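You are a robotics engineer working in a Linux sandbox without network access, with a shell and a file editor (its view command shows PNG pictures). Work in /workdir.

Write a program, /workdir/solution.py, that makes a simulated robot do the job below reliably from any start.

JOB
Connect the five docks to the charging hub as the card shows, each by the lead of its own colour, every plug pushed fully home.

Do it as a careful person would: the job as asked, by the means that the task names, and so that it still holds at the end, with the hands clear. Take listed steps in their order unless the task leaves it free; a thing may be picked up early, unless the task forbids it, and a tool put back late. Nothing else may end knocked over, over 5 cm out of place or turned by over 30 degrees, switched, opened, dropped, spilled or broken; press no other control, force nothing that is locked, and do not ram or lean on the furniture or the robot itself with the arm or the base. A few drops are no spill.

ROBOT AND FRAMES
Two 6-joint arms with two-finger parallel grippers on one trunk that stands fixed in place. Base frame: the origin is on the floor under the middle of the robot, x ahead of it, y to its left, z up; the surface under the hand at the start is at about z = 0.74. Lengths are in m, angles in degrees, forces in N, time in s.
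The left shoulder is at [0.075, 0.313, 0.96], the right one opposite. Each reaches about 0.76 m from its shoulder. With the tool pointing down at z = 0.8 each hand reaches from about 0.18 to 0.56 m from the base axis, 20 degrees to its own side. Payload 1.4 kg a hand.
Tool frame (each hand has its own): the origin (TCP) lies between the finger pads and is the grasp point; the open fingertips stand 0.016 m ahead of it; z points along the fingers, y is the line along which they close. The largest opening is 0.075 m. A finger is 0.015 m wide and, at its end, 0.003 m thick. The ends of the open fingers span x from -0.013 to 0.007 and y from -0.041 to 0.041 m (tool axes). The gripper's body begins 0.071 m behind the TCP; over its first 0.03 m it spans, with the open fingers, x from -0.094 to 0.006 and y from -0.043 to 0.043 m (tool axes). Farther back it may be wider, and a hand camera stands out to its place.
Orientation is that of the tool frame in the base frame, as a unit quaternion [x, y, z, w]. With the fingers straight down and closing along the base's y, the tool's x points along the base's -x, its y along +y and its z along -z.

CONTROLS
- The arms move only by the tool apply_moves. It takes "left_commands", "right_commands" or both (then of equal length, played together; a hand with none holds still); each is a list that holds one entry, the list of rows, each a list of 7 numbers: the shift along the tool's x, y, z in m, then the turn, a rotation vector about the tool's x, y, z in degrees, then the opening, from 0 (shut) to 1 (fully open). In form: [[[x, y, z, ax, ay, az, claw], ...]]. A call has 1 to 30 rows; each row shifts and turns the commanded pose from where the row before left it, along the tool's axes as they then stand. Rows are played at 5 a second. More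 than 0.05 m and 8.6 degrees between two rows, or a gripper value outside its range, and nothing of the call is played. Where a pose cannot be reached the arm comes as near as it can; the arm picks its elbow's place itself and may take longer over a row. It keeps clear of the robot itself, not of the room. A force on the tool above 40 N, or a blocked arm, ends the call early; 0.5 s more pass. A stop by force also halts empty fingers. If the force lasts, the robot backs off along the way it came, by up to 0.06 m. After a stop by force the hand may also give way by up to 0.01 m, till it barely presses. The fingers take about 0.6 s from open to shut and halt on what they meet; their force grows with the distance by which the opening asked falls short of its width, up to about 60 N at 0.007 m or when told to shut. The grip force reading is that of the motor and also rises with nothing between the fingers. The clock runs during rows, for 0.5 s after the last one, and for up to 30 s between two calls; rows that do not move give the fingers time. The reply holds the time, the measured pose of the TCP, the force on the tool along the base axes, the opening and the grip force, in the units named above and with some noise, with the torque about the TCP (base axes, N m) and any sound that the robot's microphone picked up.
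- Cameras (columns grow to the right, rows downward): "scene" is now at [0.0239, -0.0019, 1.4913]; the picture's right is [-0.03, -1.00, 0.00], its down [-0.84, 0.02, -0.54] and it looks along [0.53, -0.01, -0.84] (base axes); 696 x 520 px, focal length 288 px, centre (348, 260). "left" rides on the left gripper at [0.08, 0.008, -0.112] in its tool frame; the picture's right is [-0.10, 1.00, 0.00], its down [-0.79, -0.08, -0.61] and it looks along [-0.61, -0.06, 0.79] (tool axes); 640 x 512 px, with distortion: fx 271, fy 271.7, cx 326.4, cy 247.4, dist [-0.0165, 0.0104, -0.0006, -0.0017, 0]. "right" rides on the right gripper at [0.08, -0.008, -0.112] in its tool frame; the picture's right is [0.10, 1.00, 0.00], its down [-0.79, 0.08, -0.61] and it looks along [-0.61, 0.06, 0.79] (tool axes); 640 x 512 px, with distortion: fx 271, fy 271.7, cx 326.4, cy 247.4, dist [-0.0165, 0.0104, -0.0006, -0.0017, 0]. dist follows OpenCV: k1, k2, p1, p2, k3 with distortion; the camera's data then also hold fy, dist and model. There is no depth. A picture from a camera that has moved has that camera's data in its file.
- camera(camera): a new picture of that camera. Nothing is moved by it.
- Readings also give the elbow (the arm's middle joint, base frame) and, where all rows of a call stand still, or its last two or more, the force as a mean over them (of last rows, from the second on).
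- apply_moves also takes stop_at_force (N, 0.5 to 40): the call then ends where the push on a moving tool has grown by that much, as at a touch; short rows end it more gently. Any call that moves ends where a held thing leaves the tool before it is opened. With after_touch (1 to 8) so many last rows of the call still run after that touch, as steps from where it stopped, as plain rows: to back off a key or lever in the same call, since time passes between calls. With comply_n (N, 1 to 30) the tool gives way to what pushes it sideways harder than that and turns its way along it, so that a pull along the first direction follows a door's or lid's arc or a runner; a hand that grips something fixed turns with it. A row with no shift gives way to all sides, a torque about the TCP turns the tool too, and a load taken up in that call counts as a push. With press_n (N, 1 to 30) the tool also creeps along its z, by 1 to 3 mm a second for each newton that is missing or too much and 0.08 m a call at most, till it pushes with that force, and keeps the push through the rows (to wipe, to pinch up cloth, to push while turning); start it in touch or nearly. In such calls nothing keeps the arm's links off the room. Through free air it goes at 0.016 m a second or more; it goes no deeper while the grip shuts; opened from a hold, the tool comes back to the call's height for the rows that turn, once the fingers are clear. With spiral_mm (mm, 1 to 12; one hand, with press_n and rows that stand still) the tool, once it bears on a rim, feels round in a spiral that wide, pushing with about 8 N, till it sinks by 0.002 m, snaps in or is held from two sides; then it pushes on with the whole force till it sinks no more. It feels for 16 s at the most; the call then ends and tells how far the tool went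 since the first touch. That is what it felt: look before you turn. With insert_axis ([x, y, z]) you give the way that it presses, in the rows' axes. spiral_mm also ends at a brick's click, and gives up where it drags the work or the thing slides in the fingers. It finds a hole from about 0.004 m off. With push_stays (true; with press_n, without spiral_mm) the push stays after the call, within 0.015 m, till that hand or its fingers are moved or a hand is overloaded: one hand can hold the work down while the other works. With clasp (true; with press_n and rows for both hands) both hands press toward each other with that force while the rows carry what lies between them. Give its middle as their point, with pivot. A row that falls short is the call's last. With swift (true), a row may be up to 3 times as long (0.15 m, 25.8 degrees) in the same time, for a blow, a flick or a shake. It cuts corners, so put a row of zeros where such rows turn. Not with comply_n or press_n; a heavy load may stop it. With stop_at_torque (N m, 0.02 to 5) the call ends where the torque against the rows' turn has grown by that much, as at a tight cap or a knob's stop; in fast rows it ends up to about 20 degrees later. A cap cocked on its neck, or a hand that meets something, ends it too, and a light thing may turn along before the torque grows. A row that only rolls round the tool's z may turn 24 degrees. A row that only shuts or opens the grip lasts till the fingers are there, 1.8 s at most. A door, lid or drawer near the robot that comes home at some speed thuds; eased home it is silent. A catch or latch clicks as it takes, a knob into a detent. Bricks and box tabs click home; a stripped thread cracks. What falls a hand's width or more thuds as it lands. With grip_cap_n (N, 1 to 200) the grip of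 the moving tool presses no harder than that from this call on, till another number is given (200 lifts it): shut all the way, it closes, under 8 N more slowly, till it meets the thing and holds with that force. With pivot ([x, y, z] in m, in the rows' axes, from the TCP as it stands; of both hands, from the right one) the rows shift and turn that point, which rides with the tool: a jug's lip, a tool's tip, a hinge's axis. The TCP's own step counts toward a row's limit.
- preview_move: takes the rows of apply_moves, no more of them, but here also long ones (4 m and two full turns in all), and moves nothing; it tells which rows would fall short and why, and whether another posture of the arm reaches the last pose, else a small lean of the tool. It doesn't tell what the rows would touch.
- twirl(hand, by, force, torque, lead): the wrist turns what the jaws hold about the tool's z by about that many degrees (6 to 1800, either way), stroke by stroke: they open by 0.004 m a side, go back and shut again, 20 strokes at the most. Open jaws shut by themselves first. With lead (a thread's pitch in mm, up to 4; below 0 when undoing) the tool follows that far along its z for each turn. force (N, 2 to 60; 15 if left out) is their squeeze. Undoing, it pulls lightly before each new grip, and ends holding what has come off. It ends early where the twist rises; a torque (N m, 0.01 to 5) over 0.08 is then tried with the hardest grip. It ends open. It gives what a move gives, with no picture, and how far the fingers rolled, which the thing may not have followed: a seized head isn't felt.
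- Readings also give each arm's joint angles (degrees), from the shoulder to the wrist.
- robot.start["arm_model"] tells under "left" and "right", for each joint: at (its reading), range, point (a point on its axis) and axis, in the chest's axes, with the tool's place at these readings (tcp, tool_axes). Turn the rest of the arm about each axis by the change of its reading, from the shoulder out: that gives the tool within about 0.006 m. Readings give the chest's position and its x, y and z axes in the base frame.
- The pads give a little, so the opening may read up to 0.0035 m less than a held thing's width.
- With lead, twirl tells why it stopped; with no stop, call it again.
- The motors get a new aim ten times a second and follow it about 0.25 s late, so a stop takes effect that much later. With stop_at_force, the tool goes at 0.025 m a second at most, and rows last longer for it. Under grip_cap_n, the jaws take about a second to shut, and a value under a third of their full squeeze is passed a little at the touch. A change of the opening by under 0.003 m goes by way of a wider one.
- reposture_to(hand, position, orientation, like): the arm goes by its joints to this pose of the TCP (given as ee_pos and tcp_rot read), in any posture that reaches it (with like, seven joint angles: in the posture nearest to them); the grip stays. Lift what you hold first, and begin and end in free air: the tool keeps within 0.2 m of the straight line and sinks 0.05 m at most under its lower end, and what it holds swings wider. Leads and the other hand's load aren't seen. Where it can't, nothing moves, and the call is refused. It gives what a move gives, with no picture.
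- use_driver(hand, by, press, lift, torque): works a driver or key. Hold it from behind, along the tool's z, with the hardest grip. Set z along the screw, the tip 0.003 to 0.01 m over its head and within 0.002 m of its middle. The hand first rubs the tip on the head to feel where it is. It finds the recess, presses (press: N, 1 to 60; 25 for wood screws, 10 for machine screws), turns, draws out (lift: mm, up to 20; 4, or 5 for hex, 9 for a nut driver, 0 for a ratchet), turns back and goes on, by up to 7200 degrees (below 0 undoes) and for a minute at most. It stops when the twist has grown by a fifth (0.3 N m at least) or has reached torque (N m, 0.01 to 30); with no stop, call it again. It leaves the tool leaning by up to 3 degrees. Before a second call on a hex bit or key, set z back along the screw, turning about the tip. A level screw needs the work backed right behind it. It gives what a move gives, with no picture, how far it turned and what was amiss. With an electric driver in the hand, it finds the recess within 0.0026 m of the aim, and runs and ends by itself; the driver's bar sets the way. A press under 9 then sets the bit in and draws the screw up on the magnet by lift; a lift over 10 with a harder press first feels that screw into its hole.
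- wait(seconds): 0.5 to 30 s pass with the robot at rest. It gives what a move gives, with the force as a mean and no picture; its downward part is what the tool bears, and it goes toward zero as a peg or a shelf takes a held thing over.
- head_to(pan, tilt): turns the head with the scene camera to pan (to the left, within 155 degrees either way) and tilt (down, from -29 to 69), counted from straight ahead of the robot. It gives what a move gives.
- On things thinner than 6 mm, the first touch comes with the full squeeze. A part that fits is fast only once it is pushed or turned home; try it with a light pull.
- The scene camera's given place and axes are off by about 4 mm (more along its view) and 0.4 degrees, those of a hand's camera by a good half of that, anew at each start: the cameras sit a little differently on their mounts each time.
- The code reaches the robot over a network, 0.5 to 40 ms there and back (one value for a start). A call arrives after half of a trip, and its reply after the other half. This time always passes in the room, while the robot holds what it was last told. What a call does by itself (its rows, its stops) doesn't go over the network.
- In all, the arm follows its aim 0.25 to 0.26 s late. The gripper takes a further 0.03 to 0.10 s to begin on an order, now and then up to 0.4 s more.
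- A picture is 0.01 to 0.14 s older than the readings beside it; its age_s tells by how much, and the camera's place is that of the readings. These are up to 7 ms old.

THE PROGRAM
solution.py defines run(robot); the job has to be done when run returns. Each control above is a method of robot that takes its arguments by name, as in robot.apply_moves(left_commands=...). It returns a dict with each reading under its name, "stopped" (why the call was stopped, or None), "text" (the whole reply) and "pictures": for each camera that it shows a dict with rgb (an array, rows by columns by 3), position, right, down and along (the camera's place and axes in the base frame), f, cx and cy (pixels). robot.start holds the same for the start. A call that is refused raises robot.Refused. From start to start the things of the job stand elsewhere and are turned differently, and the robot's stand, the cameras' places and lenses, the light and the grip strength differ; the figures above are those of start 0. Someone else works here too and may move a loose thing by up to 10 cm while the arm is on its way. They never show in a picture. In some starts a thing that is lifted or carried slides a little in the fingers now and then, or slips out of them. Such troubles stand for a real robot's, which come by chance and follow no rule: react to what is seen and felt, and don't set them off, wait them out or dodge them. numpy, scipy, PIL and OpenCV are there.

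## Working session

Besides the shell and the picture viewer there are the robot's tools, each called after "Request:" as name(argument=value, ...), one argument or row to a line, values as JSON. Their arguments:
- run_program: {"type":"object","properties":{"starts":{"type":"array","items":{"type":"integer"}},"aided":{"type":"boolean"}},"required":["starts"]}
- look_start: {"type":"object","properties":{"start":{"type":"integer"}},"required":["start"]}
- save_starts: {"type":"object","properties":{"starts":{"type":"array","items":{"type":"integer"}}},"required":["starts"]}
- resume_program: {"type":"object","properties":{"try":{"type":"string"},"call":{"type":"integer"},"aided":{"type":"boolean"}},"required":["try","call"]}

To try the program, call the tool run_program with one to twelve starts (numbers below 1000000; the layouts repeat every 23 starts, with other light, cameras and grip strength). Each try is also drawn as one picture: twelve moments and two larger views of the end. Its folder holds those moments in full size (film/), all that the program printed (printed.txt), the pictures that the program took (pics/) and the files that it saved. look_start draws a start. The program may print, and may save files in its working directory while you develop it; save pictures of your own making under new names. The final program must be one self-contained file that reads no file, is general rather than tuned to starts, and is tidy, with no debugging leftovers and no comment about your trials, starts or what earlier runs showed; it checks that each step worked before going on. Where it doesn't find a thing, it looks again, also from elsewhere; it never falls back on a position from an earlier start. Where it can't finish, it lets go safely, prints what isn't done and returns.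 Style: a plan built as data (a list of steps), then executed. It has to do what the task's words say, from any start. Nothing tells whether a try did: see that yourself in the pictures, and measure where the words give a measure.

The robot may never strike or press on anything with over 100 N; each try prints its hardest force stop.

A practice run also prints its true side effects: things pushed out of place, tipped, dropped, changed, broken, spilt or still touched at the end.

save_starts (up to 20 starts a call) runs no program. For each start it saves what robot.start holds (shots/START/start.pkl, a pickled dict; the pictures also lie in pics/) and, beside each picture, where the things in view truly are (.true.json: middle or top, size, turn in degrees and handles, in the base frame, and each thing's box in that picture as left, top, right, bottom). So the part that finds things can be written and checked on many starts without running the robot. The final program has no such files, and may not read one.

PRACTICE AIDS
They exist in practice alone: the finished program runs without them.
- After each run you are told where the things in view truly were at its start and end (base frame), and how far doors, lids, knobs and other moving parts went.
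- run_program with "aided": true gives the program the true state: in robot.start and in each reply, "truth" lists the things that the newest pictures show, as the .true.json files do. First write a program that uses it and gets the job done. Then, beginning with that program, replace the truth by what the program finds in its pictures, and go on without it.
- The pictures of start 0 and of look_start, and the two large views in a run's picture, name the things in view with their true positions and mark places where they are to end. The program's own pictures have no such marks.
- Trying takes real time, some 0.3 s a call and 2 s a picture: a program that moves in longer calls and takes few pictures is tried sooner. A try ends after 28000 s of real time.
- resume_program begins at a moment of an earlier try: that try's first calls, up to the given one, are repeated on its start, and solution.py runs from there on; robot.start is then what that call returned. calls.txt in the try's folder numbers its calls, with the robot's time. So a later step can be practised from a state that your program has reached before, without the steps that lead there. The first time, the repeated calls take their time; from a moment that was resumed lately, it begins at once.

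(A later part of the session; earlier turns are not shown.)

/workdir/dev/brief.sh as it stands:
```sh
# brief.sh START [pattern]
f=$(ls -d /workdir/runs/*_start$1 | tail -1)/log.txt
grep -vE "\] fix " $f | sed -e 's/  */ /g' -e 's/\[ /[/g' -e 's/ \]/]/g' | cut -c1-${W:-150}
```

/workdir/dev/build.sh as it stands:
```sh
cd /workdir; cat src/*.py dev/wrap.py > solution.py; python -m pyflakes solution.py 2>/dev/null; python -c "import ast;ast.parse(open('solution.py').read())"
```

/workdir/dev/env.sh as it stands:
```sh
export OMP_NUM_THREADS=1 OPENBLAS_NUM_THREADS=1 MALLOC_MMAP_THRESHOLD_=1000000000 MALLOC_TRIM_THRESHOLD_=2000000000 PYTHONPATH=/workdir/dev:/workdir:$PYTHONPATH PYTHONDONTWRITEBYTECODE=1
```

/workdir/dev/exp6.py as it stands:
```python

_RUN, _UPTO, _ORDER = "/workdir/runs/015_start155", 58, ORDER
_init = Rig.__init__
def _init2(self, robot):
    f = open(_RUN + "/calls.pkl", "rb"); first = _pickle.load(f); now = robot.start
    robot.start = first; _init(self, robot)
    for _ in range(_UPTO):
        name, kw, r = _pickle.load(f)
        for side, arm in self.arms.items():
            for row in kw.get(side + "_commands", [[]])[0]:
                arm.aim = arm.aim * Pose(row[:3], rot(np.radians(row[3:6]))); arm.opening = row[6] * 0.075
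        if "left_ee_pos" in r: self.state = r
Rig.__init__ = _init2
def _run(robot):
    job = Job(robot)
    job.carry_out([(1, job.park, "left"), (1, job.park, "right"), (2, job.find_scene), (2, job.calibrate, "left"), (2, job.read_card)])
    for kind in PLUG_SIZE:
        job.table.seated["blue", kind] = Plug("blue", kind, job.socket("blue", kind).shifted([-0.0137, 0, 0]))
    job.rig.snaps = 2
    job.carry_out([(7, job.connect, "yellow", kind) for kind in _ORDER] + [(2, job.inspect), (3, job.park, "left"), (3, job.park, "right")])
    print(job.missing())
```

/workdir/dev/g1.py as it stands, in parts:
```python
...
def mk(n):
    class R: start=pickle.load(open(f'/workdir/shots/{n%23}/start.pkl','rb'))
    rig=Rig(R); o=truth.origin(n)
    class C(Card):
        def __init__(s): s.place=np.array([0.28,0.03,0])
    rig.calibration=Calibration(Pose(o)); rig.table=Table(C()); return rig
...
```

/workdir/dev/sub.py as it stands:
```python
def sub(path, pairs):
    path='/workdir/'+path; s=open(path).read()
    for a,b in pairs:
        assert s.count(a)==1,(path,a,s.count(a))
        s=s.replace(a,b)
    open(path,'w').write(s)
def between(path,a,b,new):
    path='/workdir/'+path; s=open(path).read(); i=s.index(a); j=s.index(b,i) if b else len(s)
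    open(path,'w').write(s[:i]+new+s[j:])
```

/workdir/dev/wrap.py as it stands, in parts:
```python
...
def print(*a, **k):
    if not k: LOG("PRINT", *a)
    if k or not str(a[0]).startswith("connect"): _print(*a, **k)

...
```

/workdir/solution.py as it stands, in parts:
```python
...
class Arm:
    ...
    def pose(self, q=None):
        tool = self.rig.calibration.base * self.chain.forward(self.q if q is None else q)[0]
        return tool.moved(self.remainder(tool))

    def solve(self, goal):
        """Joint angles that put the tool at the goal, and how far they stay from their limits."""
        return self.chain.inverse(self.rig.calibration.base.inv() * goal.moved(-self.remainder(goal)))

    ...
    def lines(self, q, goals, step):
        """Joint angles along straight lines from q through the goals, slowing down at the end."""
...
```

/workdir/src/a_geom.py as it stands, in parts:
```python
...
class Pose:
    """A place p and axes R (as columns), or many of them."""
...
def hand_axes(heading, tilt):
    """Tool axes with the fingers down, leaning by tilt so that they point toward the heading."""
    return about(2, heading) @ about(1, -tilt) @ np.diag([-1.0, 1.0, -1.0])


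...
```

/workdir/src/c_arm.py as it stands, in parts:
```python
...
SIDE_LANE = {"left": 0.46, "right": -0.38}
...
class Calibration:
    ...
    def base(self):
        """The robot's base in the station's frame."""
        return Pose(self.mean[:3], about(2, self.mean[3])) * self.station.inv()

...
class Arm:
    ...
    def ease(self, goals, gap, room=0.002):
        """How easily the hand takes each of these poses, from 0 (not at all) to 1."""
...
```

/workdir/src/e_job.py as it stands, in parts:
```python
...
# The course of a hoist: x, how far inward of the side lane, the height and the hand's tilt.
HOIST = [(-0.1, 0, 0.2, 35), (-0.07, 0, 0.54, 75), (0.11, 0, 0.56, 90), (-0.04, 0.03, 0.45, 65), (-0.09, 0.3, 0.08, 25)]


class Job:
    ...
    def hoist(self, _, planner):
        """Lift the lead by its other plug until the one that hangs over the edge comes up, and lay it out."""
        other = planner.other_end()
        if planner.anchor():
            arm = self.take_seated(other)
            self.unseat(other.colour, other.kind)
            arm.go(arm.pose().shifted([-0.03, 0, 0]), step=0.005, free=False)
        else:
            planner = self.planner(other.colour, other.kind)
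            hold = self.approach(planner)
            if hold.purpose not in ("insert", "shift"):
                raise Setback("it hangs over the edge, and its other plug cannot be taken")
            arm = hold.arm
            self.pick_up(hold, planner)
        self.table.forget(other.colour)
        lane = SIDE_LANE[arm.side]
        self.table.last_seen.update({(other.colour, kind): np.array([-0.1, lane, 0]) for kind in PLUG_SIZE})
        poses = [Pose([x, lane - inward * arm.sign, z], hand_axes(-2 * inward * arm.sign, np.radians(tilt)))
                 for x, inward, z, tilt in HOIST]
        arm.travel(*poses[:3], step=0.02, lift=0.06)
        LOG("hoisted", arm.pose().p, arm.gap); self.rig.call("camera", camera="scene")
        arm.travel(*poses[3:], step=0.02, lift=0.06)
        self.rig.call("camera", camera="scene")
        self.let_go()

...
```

View /workdir/dev/v.png

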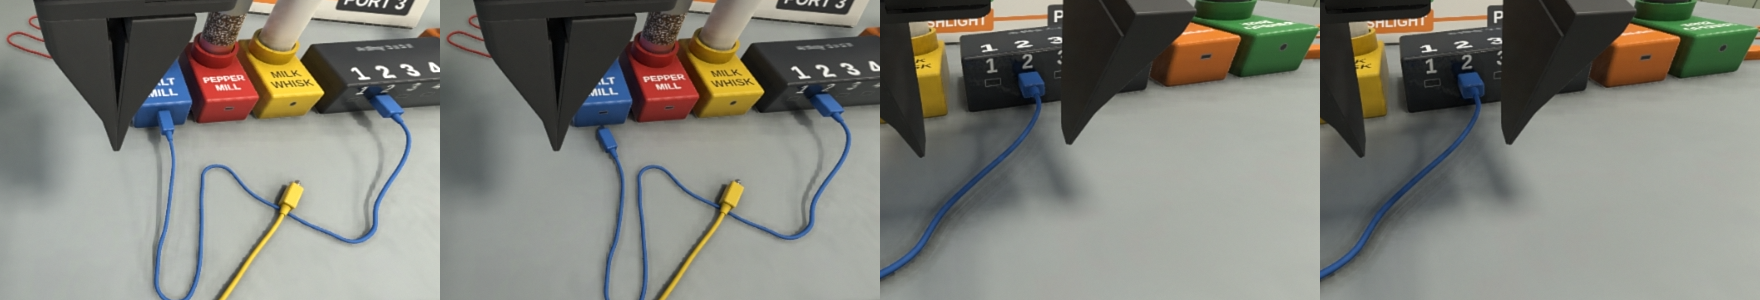

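```bash
cd /workdir && . dev/env.sh; sed -i 's/^_CAP = .*/_CAP = 520/' dev/wrap.py; sh dev/build.sh && sed 's/, ORDER/, ("dock", "hub", "dock")/' dev/exp6.py >> solution.py; W=130 sh dev/brief.sh 155 >/dev/null; grep -E "HOLD|hoisted|PRINT|aside|push|SEATED" runs/019_exp155/log.txt | cut -c1-140
```

```text
[20 157] HOLD yellow hub hoist - cost 0
[33 204] hoisted [ 0.1117 -0.3799  0.5523] 0.0111
[37 212] aside True [-0.0784 -0.1645  0.0233]
[46 239] HOLD yellow hub insert right cost 3.1 [-0.0721 -0.3751  0.0184] tilt 20 heading -130 None
[51 247] PRINT connect yellow hub: it sits badly in the fingers
[51 247] aside False [-0.1297 -0.4255  0.0245]
[59 261] HOLD yellow hub insert right cost 0.1 [-0.1363 -0.4348  0.0185] tilt 25 heading -134 None
[71 288]    push 15 [8.3 1.3 0.1] [0.2 1.2] tongue 9.5
[71 288] SEATED yellow hub
[77 301] HOLD yellow dock insert right cost 0.3 [-0.0894 -0.1376  0.0184] tilt 30 heading -31 None
[92 326]    push 15 [10.3 -0.2 -0.7] [1.  1.2] tongue 10.5
[92 326] SEATED yellow dock
[102 345] PRINT [('red', 'hub'), ('red', 'dock'), ('orange', 'hub'), ('orange', 'dock'), ('green', 'hub'), ('green', 'dock')]
```

Request:
resume_program(
  try="015_start155",
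  call=58,
)

```text
start 155: the program ran to its end; ended at 521 s after 170 calls; force stops 0; side effects: yellow charge lead b is still touched; picture: runs/020_start155/film.png
truly, at the start (base frame, m): blue charging lead middle [0.415, 0.256, 0.743]; blue hub plug middle [0.324, 0.169, 0.746], turned 174.0 degrees; blue dock plug middle [0.407, 0.162, 0.746], turned 174.0 degrees; red charging lead middle [0.675, 0.321, 0.742]; red hub plug middle [0.587, 0.251, 0.746], turned 150.0 degrees; yellow charging lead middle [0.374, 0.364, 0.742]; yellow hub plug middle [0.312, 0.271, 0.746], turned 169.0 degrees; yellow dock plug middle [0.395, 0.254, 0.746], turned 169.0 degrees; green charging lead middle [0.444, -0.578, 0.742]; green hub plug middle [0.409, -0.471, 0.746], turned -3.0 degrees; green dock plug middle [0.492, -0.476, 0.746], turned -3.0 degrees; orange charging lead middle [0.56, -0.531, 0.743]; orange hub plug middle [0.513, -0.418, 0.746], turned -13.0 degrees; orange dock plug middle [0.594, -0.438, 0.746], turned -13.0 degrees; cordless flashlight middle [0.559, -0.262, 0.854], turned -90.0 degrees; cordless wine opener middle [0.559, -0.342, 0.875], turned -90.0 degrees
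truly, at the end (base frame, m): blue charging lead middle [0.367, 0.084, 0.744]; blue hub plug middle [0.47, -0.088, 0.769], turned -90.0 degrees; blue dock plug middle [0.459, 0.179, 0.746], turned -74.0 degrees; red charging lead middle [0.675, 0.321, 0.742]; red hub plug middle [0.587, 0.251, 0.746], turned 150.0 degrees; red dock plug middle [0.661, 0.211, 0.746], turned 150.0 degrees; yellow charging lead middle [0.272, 0.086, 0.527]; yellow hub plug middle [0.267, 0.088, 0.204], turned 173.0 degrees; yellow dock plug middle [0.387, 0.052, 0.757], turned -179.0 degrees; green charging lead middle [0.444, -0.578, 0.742]; green hub plug middle [0.409, -0.471, 0.746], turned -3.0 degrees; green dock plug middle [0.492, -0.476, 0.746], turned -3.0 degrees; orange charging lead middle [0.56, -0.531, 0.743]; orange hub plug middle [0.513, -0.418, 0.746], turned -13.0 degrees; orange dock plug middle [0.594, -0.438, 0.746], turned -13.0 degrees; cordless milk whisk middle [0.559, 0.022, 0.872], turned -90.0 degrees
CAPPED
```

```bash
cd /workdir && . dev/env.sh; W=140 sh dev/brief.sh 155 | grep -vE "\] (close|down|seen)" | head -70; mv runs/020_start155 runs/020_exp155; ls runs/020_exp155/pics | grep scene.png
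```

```text
[11 132] hover shift ydS86(-103,186,z7,a-47) [-3.0783 0.2671 -1.6117]
[11 132] HOLD yellow dock shift left cost 3.5 [-0.1118 0.1953 0.0184] tilt 30 heading -47 [-0.0861 0.1026 0.0331]
[15 142] took gap 11.0 [0.6574 -0.9262 -2.2674] height -1.3 plug z 7.0
[22 153] hover insert ydS87(-61,108,z7,a-27) [1.2604 1.2161 -0.2068]
[24 158] hover shift ydS89(-61,108,z7,a-26) [-0.7634 0.8347 0.0506]
[24 158] HOLD yellow dock shift left cost 3.2 [-0.0715 0.1131 0.0184] tilt 20 heading -26 [-0.0835 -0.043 0.0211]
[27 166] took gap 11.3 [-0.0848 -0.1212 -1.6287] height -0.6 plug z 6.8
[34 178] hover insert ydS87(-59,-44,z7,a-27) [2.5696 -0.4212 2.061]
[36 184] hover shift ydS87(-58,-44,z6,a-27) [-0.9669 0.7032 -1.8779]
[36 184] HOLD yellow dock shift left cost 3.4 [-0.0702 -0.0384 0.0184] tilt 30 heading -27 [-0.0844 -0.1166 0.0328]
[41 195] took gap 10.9 [-0.195 -1.2314 -1.5106] height -0.5 plug z 6.3
[49 216] hover insert ydS88(-62,-113,z7,a-29) [-2.4477 8.4693 6.5634]
[51 222] hover shift ydS88(-61,-115,z7,a-30) [1.108 0.7285 -1.4904]
[51 222] HOLD yellow dock shift right cost 3.3 [-0.0709 -0.109 0.0184] tilt 20 heading -30 [-0.0852 -0.2486 0.0211]
[54 230] took gap 11.2 [2.1215 2.3488 2.2207] height 3.2 plug z 6.9
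[61 241] hover insert ydS85(-64,-232,z7,a-34) [-3.4272 7.5121 -2.0159]
[63 245] hover shift ydS87(-64,-232,z7,a-34) [0.9767 -0.8567 0.414]
[63 245] HOLD yellow dock shift right cost 3.2 [-0.0735 -0.2255 0.0184] tilt 20 heading -34 [-0.0853 -0.2987 0.021]
[66 253] took gap 10.9 [1.7807 0.3947 3.2497] height 4.2 plug z 6.7
[73 264] hover insert ydS85(-64,-286,z6,a-33) [-2.3359 4.2926 -1.8591]
[75 268] hover shift ydS86(-64,-285,z7,a-34) [1.5733 -1.2199 2.0411]
[75 268] HOLD yellow dock shift right cost 3.3 [-0.0738 -0.279 0.0184] tilt 20 heading -34 [-0.0852 -0.2986 0.0211]
[78 275] took gap 11.1 [1.088 0.612 3.8458] height 4.8 plug z 6.8
[85 286] hover insert ydS83(-65,-288,z6,a-30) [-6.3267 4.4076 -4.4651]
[87 290] hover rake ydS84(-66,-288,z7,a-30) [1.129 0.6925 -1.3211]
[87 290] HOLD yellow dock rake right cost 4.1 [-0.1161 -0.2747 0.0173] tilt 32 heading -53 [-0.0934 -0.1426 0.0173]
[90 299] raked [-13.5606 -50.2073 2.5026] [-1.8, -11.4, 11.3]
[105 339] HOLD yellow hub hoist - cost 0
[107 348] hover shift ydS87(-49,-204,z7,a-7) [-3.2949 -1.1314 -1.4164]
[110 356] took gap 10.8 [-1.1245 0.3587 3.4874] height 4.5 plug z 7.2
[113 368] hoisted [0.1092 -0.3803 0.5537] 0.0107
[117 377] aside True [-0.0887 0.0255 0.0235]
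[134 421] HOLD yellow hub hoist - cost 0
[136 429] hover shift yd85(-159,-14,z5,a7) [-0.6715 1.264 -3.7502]
[139 435] took gap 11.2 [-0.8739 2.2517 0.2205] height 1.3 plug z 5.2
[143 452] hoisted [0.1106 0.458 0.5511] 0.0112
[147 460] aside True [-0.0814 0.1493 0.0203]
[164 503] HOLD yellow hub hoist - cost 0
[166 512] hover insert ydS92(-95,173,z7,a-19) [-4.7928 2.1615 -5.1135]
[169 519] took gap 11.3 [-0.2186 2.9746 4.3038] height 5.3 plug z 6.7
[170 521] PRINT CAPPED
[170 521] real 882 cpu 122
082_scene.png
211_scene.png
214_scene.png
244_scene.png
247_scene.png
```

```bash
cd /workdir/runs/020_exp155 && . ../../dev/env.sh && python - <<'EOF'
import glob,cv2,numpy as np
F=['pics/%d_scene.png'%i for i in (211,214,244,247)]+sorted(glob.glob('../019_exp155/pics/*scene.png'))[1:3]
ims=[cv2.imread(f)[60:380,60:696] for f in F]
cv2.imwrite('/workdir/dev/v.png',np.vstack([np.hstack(ims[i::2]) for i in range(2)]))
EOF
```

```text
(no output)
```

View /workdir/dev/v.png

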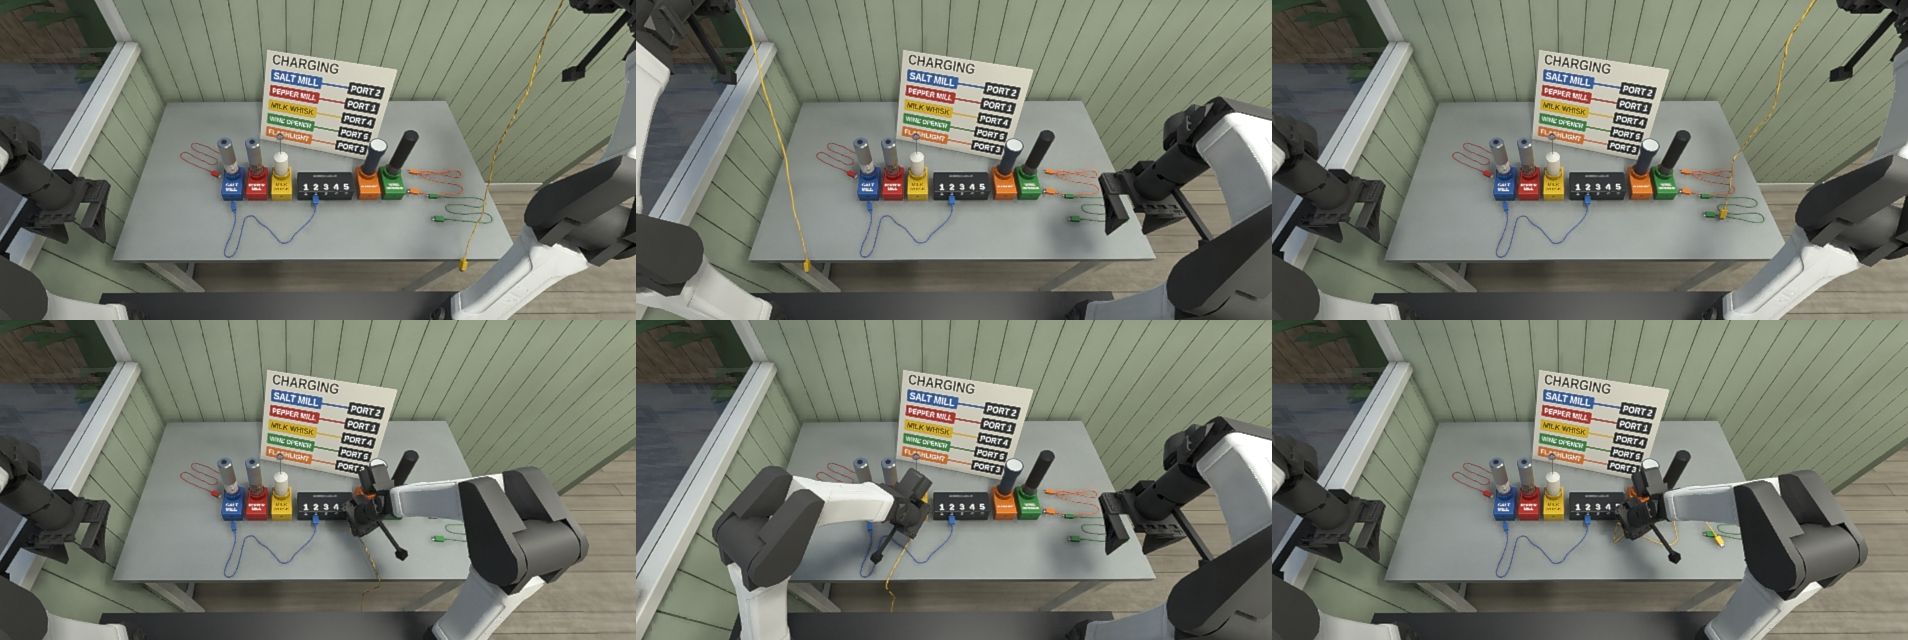

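```bash
cd /workdir/dev && . ./env.sh && python - <<'EOF'
from g1 import *
T=np.radians(np.arange(50,141,10))
for n in (0,2,18,20):
    rig=mk(n)
    for arm in rig.arms.values():
        lane=SIDE_LANE[arm.side]; sh=rig.calibration.base(arm.chain.points[0])
        for x,inward,z in ((-0.21,0.3,0.45),(-0.21,0.3,0.68),(-0.04,0,0.68),(-0.04,0,0.55)):
            p=np.array([x,lane-inward*arm.sign,z]); h=np.arctan2(*(p-sh)[1::-1])
            print(n,arm.side,(x,inward,z),'h%.0f'%np.degrees(h),arm.ease(Pose(p+0*T[:,None],hand_axes(h+0*T,T)),0.014).round(1))
EOF
```

```text
0 left (-0.21, 0.3, 0.45) h-37 [1.  1.  1.  1.  1.  1.  1.  0.9 0.3 0. ]
0 left (-0.21, 0.3, 0.68) h-37 [0. 0. 0. 0. 1. 1. 1. 1. 1. 1.]
0 left (-0.04, 0, 0.68) h20 [0. 0. 0. 0. 0. 1. 1. 1. 1. 1.]
0 left (-0.04, 0, 0.55) h20 [0.  0.  1.  1.  1.  1.  1.  1.  1.  0.1]
0 right (-0.21, 0.3, 0.45) h44 [1.  1.  1.  1.  1.  1.  1.  0.9 0.5 0. ]
0 right (-0.21, 0.3, 0.68) h44 [0. 0. 0. 0. 1. 1. 1. 1. 1. 1.]
0 right (-0.04, 0, 0.68) h-15 [0. 0. 0. 0. 0. 1. 1. 1. 1. 1.]
0 right (-0.04, 0, 0.55) h-15 [0.  0.  1.  1.  1.  1.  1.  1.  1.  0.2]
2 left (-0.21, 0.3, 0.45) h-45 [1. 1. 1. 1. 1. 1. 1. 1. 0. 0.]
2 left (-0.21, 0.3, 0.68) h-45 [0. 0. 0. 0. 0. 1. 1. 1. 1. 1.]
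2 left (-0.04, 0, 0.68) h5 [0. 0. 0. 0. 0. 1. 1. 1. 1. 1.]
2 left (-0.04, 0, 0.55) h5 [0.  0.  1.  1.  1.  1.  1.  1.  1.  0.1]
2 right (-0.21, 0.3, 0.45) h21 [1.  1.  1.  1.  1.  1.  1.  0.9 0.4 0. ]
2 right (-0.21, 0.3, 0.68) h21 [0. 0. 0. 0. 1. 1. 1. 1. 1. 1.]
2 right (-0.04, 0, 0.68) h-25 [0.  0.  0.  0.  0.  0.9 1.  1.  1.  1. ]
2 right (-0.04, 0, 0.55) h-25 [0.  0.  0.  1.  1.  1.  1.  1.  1.  0.1]
18 left (-0.21, 0.3, 0.45) h-56 [1. 1. 1. 1. 1. 1. 1. 1. 0. 0.]
18 left (-0.21, 0.3, 0.68) h-56 [0. 0. 0. 0. 0. 1. 1. 1. 1. 1.]
18 left (-0.04, 0, 0.68) h-2 [0. 0. 0. 0. 0. 1. 1. 1. 1. 1.]
18 left (-0.04, 0, 0.55) h-2 [0.  0.  1.  1.  1.  1.  1.  1.  1.  0.2]
18 right (-0.21, 0.3, 0.45) h13 [0.8 1.  1.  1.  1.  1.  0.5 0.3 0.3 0. ]
18 right (-0.21, 0.3, 0.68) h13 [0. 0. 0. 0. 1. 1. 1. 1. 1. 1.]
18 right (-0.04, 0, 0.68) h-33 [0. 0. 0. 0. 0. 1. 1. 1. 1. 1.]
18 right (-0.04, 0, 0.55) h-33 [0.  0.  1.  1.  1.  1.  1.  1.  1.  0.1]
20 left (-0.21, 0.3, 0.45) h-28 [1.  1.  1.  1.  1.  1.  0.9 0.8 0.2 0. ]
20 left (-0.21, 0.3, 0.68) h-28 [0. 0. 0. 0. 1. 1. 1. 1. 1. 1.]
20 left (-0.04, 0, 0.68) h27 [0. 0. 0. 0. 0. 1. 1. 1. 1. 1.]
20 left (-0.04, 0, 0.55) h27 [0.  0.  1.  1.  1.  1.  1.  1.  1.  0.1]
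20 right (-0.21, 0.3, 0.45) h50 [1.  1.  1.  1.  1.  1.  1.  1.  0.2 0. ]
20 right (-0.21, 0.3, 0.68) h50 [0.  0.  0.  0.  0.8 1.  1.  1.  1.  1. ]
20 right (-0.04, 0, 0.68) h-7 [0. 0. 0. 0. 0. 1. 1. 1. 1. 1.]
20 right (-0.04, 0, 0.55) h-7 [0.  0.  1.  1.  1.  1.  1.  1.  1.  0.2]
```

```bash
cd /workdir && . dev/env.sh; python - <<'EOF'
from sub import *
sub('src/e_job.py',[('''HOIST = [(-0.1, 0, 0.2, 35), (-0.07, 0, 0.54, 75), (0.11, 0, 0.56, 90), (-0.04, 0.03, 0.45, 65), (-0.09, 0.3, 0.08, 25)]
''','''HOIST = [(-0.15, 0.2, 0.2, 35), (-0.22, 0.2, 0.45, 80), (-0.22, 0.2, 0.68, 110), (-0.06, 0, 0.68, 110),
         (-0.04, 0, 0.5, 80), (-0.09, 0.3, 0.08, 25)]
'''),('*poses[:3]','*poses[:4]'),('*poses[3:]','*poses[4:]')])
EOF
cd dev; python - <<'EOF'
from g1 import *
for n in (0,2,18,20):
    rig=mk(n)
    for arm in rig.arms.values():
        lane=SIDE_LANE[arm.side]
        P=[Pose([x, lane - inward * arm.sign, z], hand_axes(-2 * inward * arm.sign, np.radians(tilt))) for x,inward,z,tilt in HOIST]
        path=arm.lines(arm.solve(P[0])[0],P[1:],0.02)
        print(n,arm.side,[float(arm.ease(p[None],0.014)[0].round(2)) for p in P],len(path),arm.ease(arm.pose(path),0.014).min().round(2),np.abs(np.diff(path,axis=0)).max().round(2))
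EOF
cd ..; sed -i 's/^_CAP = .*/_CAP = 560/' dev/wrap.py; sh dev/build.sh && sed 's/, ORDER/, ("hub", "dock")/' dev/exp6.py >> solution.py; grep -n "yellow dock\|SEATED" runs/015_start155/log.txt | cut -c1-100 | head -8; grep -E "^\[2[0-2][0-9] " runs/015_start155/log.txt | grep -E "seen|hover" | cut -c1-100
```

```text
0 left [1.0, 1.0, 1.0, 1.0, 1.0, 1.0] 75 1.0 0.16
0 right [1.0, 1.0, 1.0, 1.0, 1.0, 1.0] 75 1.0 0.26
2 left [1.0, 1.0, 1.0, 1.0, 1.0, 1.0] 75 1.0 0.11
2 right [1.0, 1.0, 1.0, 1.0, 1.0, 1.0] 75 1.0 0.08
18 left [1.0, 1.0, 1.0, 1.0, 1.0, 1.0] 75 1.0 0.11
18 right [1.0, 0.0, 0.3, 1.0, 1.0, 1.0] 86 0.0 0.18
20 left [1.0, 1.0, 1.0, 1.0, 1.0, 1.0] 75 1.0 0.13
20 right [1.0, 1.0, 1.0, 1.0, 1.0, 1.0] 75 1.0 0.16
27:[36 73] SEATED blue hub
45:[54 104] SEATED blue dock
165:[188 474] HOLD yellow dock insert left cost 1.2 [-0.1551  0.4272  0.0184] tilt 30 heading -30 No
178:[201 496] SEATED yellow dock
197:[226 542] SEATED red hub
219:[251 586] SEATED red dock
246:[287 640] SEATED green hub
274:[321 696] SEATED green dock
[206 508] hover insert rd93(186,332,z5,a-118) rh94(114,373,z5,a-121) [ -4.9074  -2.4949 -12.211 ]
```

Request:
resume_program(
  try="015_start155",
  call=58,
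)

```text
start 155: the program ran to its end; ended at 475 s after 148 calls; force stops 0; side effects: none; picture: runs/021_start155/film.png
truly, at the start (base frame, m): blue charging lead middle [0.415, 0.256, 0.743]; blue hub plug middle [0.324, 0.169, 0.746], turned 174.0 degrees; blue dock plug middle [0.407, 0.162, 0.746], turned 174.0 degrees; red charging lead middle [0.675, 0.321, 0.742]; red hub plug middle [0.587, 0.251, 0.746], turned 150.0 degrees; yellow charging lead middle [0.374, 0.364, 0.742]; yellow hub plug middle [0.312, 0.271, 0.746], turned 169.0 degrees; yellow dock plug middle [0.395, 0.254, 0.746], turned 169.0 degrees; green charging lead middle [0.444, -0.578, 0.742]; green hub plug middle [0.409, -0.471, 0.746], turned -3.0 degrees; green dock plug middle [0.492, -0.476, 0.746], turned -3.0 degrees; orange charging lead middle [0.56, -0.531, 0.743]; orange hub plug middle [0.513, -0.418, 0.746], turned -13.0 degrees; orange dock plug middle [0.594, -0.438, 0.746], turned -13.0 degrees; cordless flashlight middle [0.559, -0.262, 0.854], turned -90.0 degrees; cordless wine opener middle [0.559, -0.342, 0.875], turned -90.0 degrees
truly, at the end (base frame, m): blue charging lead middle [0.368, 0.085, 0.744]; blue hub plug middle [0.47, -0.088, 0.769], turned -92.0 degrees; blue dock plug middle [0.459, 0.179, 0.746], turned -74.0 degrees; red charging lead middle [0.675, 0.321, 0.742]; red hub plug middle [0.587, 0.251, 0.746], turned 150.0 degrees; red dock plug middle [0.661, 0.211, 0.746], turned 150.0 degrees; yellow charging lead middle [0.374, -0.074, 0.754]; yellow hub plug middle [0.394, -0.012, 0.751], turned -165.0 degrees; yellow dock plug middle [0.47, 0.022, 0.769], turned -90.0 degrees; green charging lead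 middle [0.441, -0.568, 0.742]; green hub plug middle [0.409, -0.471, 0.746], turned -3.0 degrees; green dock plug middle [0.462, -0.455, 0.746], turned 9.0 degrees; orange charging lead middle [0.56, -0.53, 0.743]; orange hub plug middle [0.513, -0.419, 0.746], turned -10.0 degrees; orange dock plug middle [0.594, -0.437, 0.746], turned -16.0 degrees; cordless wine opener middle [0.559, -0.342, 0.875], turned -90.0 degrees
[('red', 'hub'), ('red', 'dock'), ('yellow', 'hub'), ('orange', 'hub'), ('orange', 'dock'), ('green', 'hub'), ('green', 'dock')]
```

```bash
cd /workdir && ls runs | tail -12 && wc -l src/*.py dev/wrap.py && cat dev/wrap.py && cat dev/build.sh dev/brief.sh
```

```text
017_start162
017_start165
017_start169
017_start172
017_start174
017_start175
017_start178
017_start194
018_exp155
019_exp155
020_exp155
021_start155
   231 src/a_geom.py
   287 src/b_view.py
    67 src/b_wcard.py
   280 src/b_xleads.py
   418 src/c_arm.py
   224 src/d_plan.py
   434 src/e_job.py
    68 dev/wrap.py
  2009 total

import pickle as _pickle, time as _time, traceback as _tb
_LOGF = open("log.txt", "w")
_CALLS = []
_CAP = 560
_CLOCK = [0]
np.set_printoptions(linewidth=220, suppress=True, precision=4)

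def LOG(*a):
    print("[%d %.0f]" % (len(_CALLS), _CLOCK[0]), *a, file=_LOGF, flush=True)

class _Rec:
    def __init__(s, robot):
        s._r = robot; s.start = robot.start; s.Refused = robot.Refused
        s._f = open("calls.pkl", "wb"); _pickle.dump(robot.start, s._f)
    def __getattr__(s, name):
        def f(**kw):
            r = getattr(s._r, name)(**kw)
            c = dict(r); c["pictures"] = {k: {a: b for a, b in p.items() if a != "rgb"} for k, p in r.get("pictures", {}).items()}
            _CLOCK[0] = r.get("clock", _CLOCK[0]); _CALLS.append(name); _pickle.dump((name, kw, c), s._f); s._f.flush()
            extra = [l for l in r["text"].split("\n") if not l.startswith(("left_", "right_", "chest", "head pan", "clock", "taken", "left joints", "right joints", "stops so far", "heard", "stopped in"))]
            if r.get("stopped") or extra: LOG("   !!", name, (r.get("stopped") or "")[:70], [e[:110] for e in extra])
            for l in r["text"].split("\n"):
                if l.startswith("heard"): LOG("   ", l)
            if r.get("clock", 0) > _CAP: raise KeyboardInterrupt
            if "truth" in r and r["truth"]: s.truth = {t["name"]: t for t in r["truth"]}
            return r
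        return f

_run = run
def run(robot):
    t = _time.time(); c = _time.process_time()
    try:
        _run(_Rec(robot))
    except KeyboardInterrupt:
        print("CAPPED")
    except Exception:
        LOG(_tb.format_exc()); print("CRASH", _tb.format_exc()[-400:])
    LOG("real %.0f cpu %.0f" % (_time.time() - t, _time.process_time() - c))

_VIEWS = open("views.pkl", "wb")
_look = Arm.look
def _look2(self):
    v = _look(self)
    _pickle.dump(dict(call=len(_CALLS), n=sum(c == "camera" for c in _CALLS), side=self.side, camera=(v.camera.p, v.camera.R), tool=(v.tool.p, v.tool.R), mount=(self.mount.p, self.mount.R), gap=self.gap, fixed=v.fixed), _VIEWS); _VIEWS.flush()
    return v
Arm.look = _look2

def _show(self, only=None):
    return " ".join("%s%s%s%.0f(%.0f,%.0f,z%.0f,a%.0f)" % (c[0], p.kind[0], "S" * bool(p.on_side), p.fit * 100, *(p.pose.p * 1000), np.degrees(p.pose.yaw)) for c, ps in self.plugs.items() for p in ps if only in (None, c))
Table.show = _show
_print = print
def print(*a, **k):
    if not k: LOG("PRINT", *a)
    if k or not str(a[0]).startswith("connect"): _print(*a, **k)

_TABLES = open("tables.pkl", "wb")
_choose = Planner.choose
def _choose2(self, inertia=0.3):
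    h = _choose(self, inertia)
    if h.purpose != "insert" or h.cost > 2:
        import zlib
        t = self.table; pl = lambda p: (p.colour, p.kind, p.pose.p, p.pose.R)
        _pickle.dump(dict(call=len(_CALLS), colour=self.colour, kind=self.kind, cables={k: zlib.compress((v * 255).astype(np.uint8).tobytes()) for k, v in t.cables.items()},
             plugs=[pl(p) for p in sum(t.plugs.values(), [])], seated=[pl(p) for p in t.seated.values()], socket=self.socket.p, mean=self.rig.calibration.mean, station=(self.rig.calibration.station.p, self.rig.calibration.station.R),
             card=t.card.place, purpose=h.purpose, cost=h.cost, pose=h.pose and (h.pose.p, h.pose.R), end=h.end and (h.end.p, h.end.R)), _TABLES); _TABLES.flush()
    return h
Planner.choose = _choose2
cd /workdir; cat src/*.py dev/wrap.py > solution.py; python -m pyflakes solution.py 2>/dev/null; python -c "import ast;ast.parse(open('solution.py').read())"
# brief.sh START [pattern]
f=$(ls -d /workdir/runs/*_start$1 | tail -1)/log.txt
grep -vE "\] fix " $f | sed -e 's/  */ /g' -e 's/\[ /[/g' -e 's/ \]/]/g' | cut -c1-${W:-150}
```

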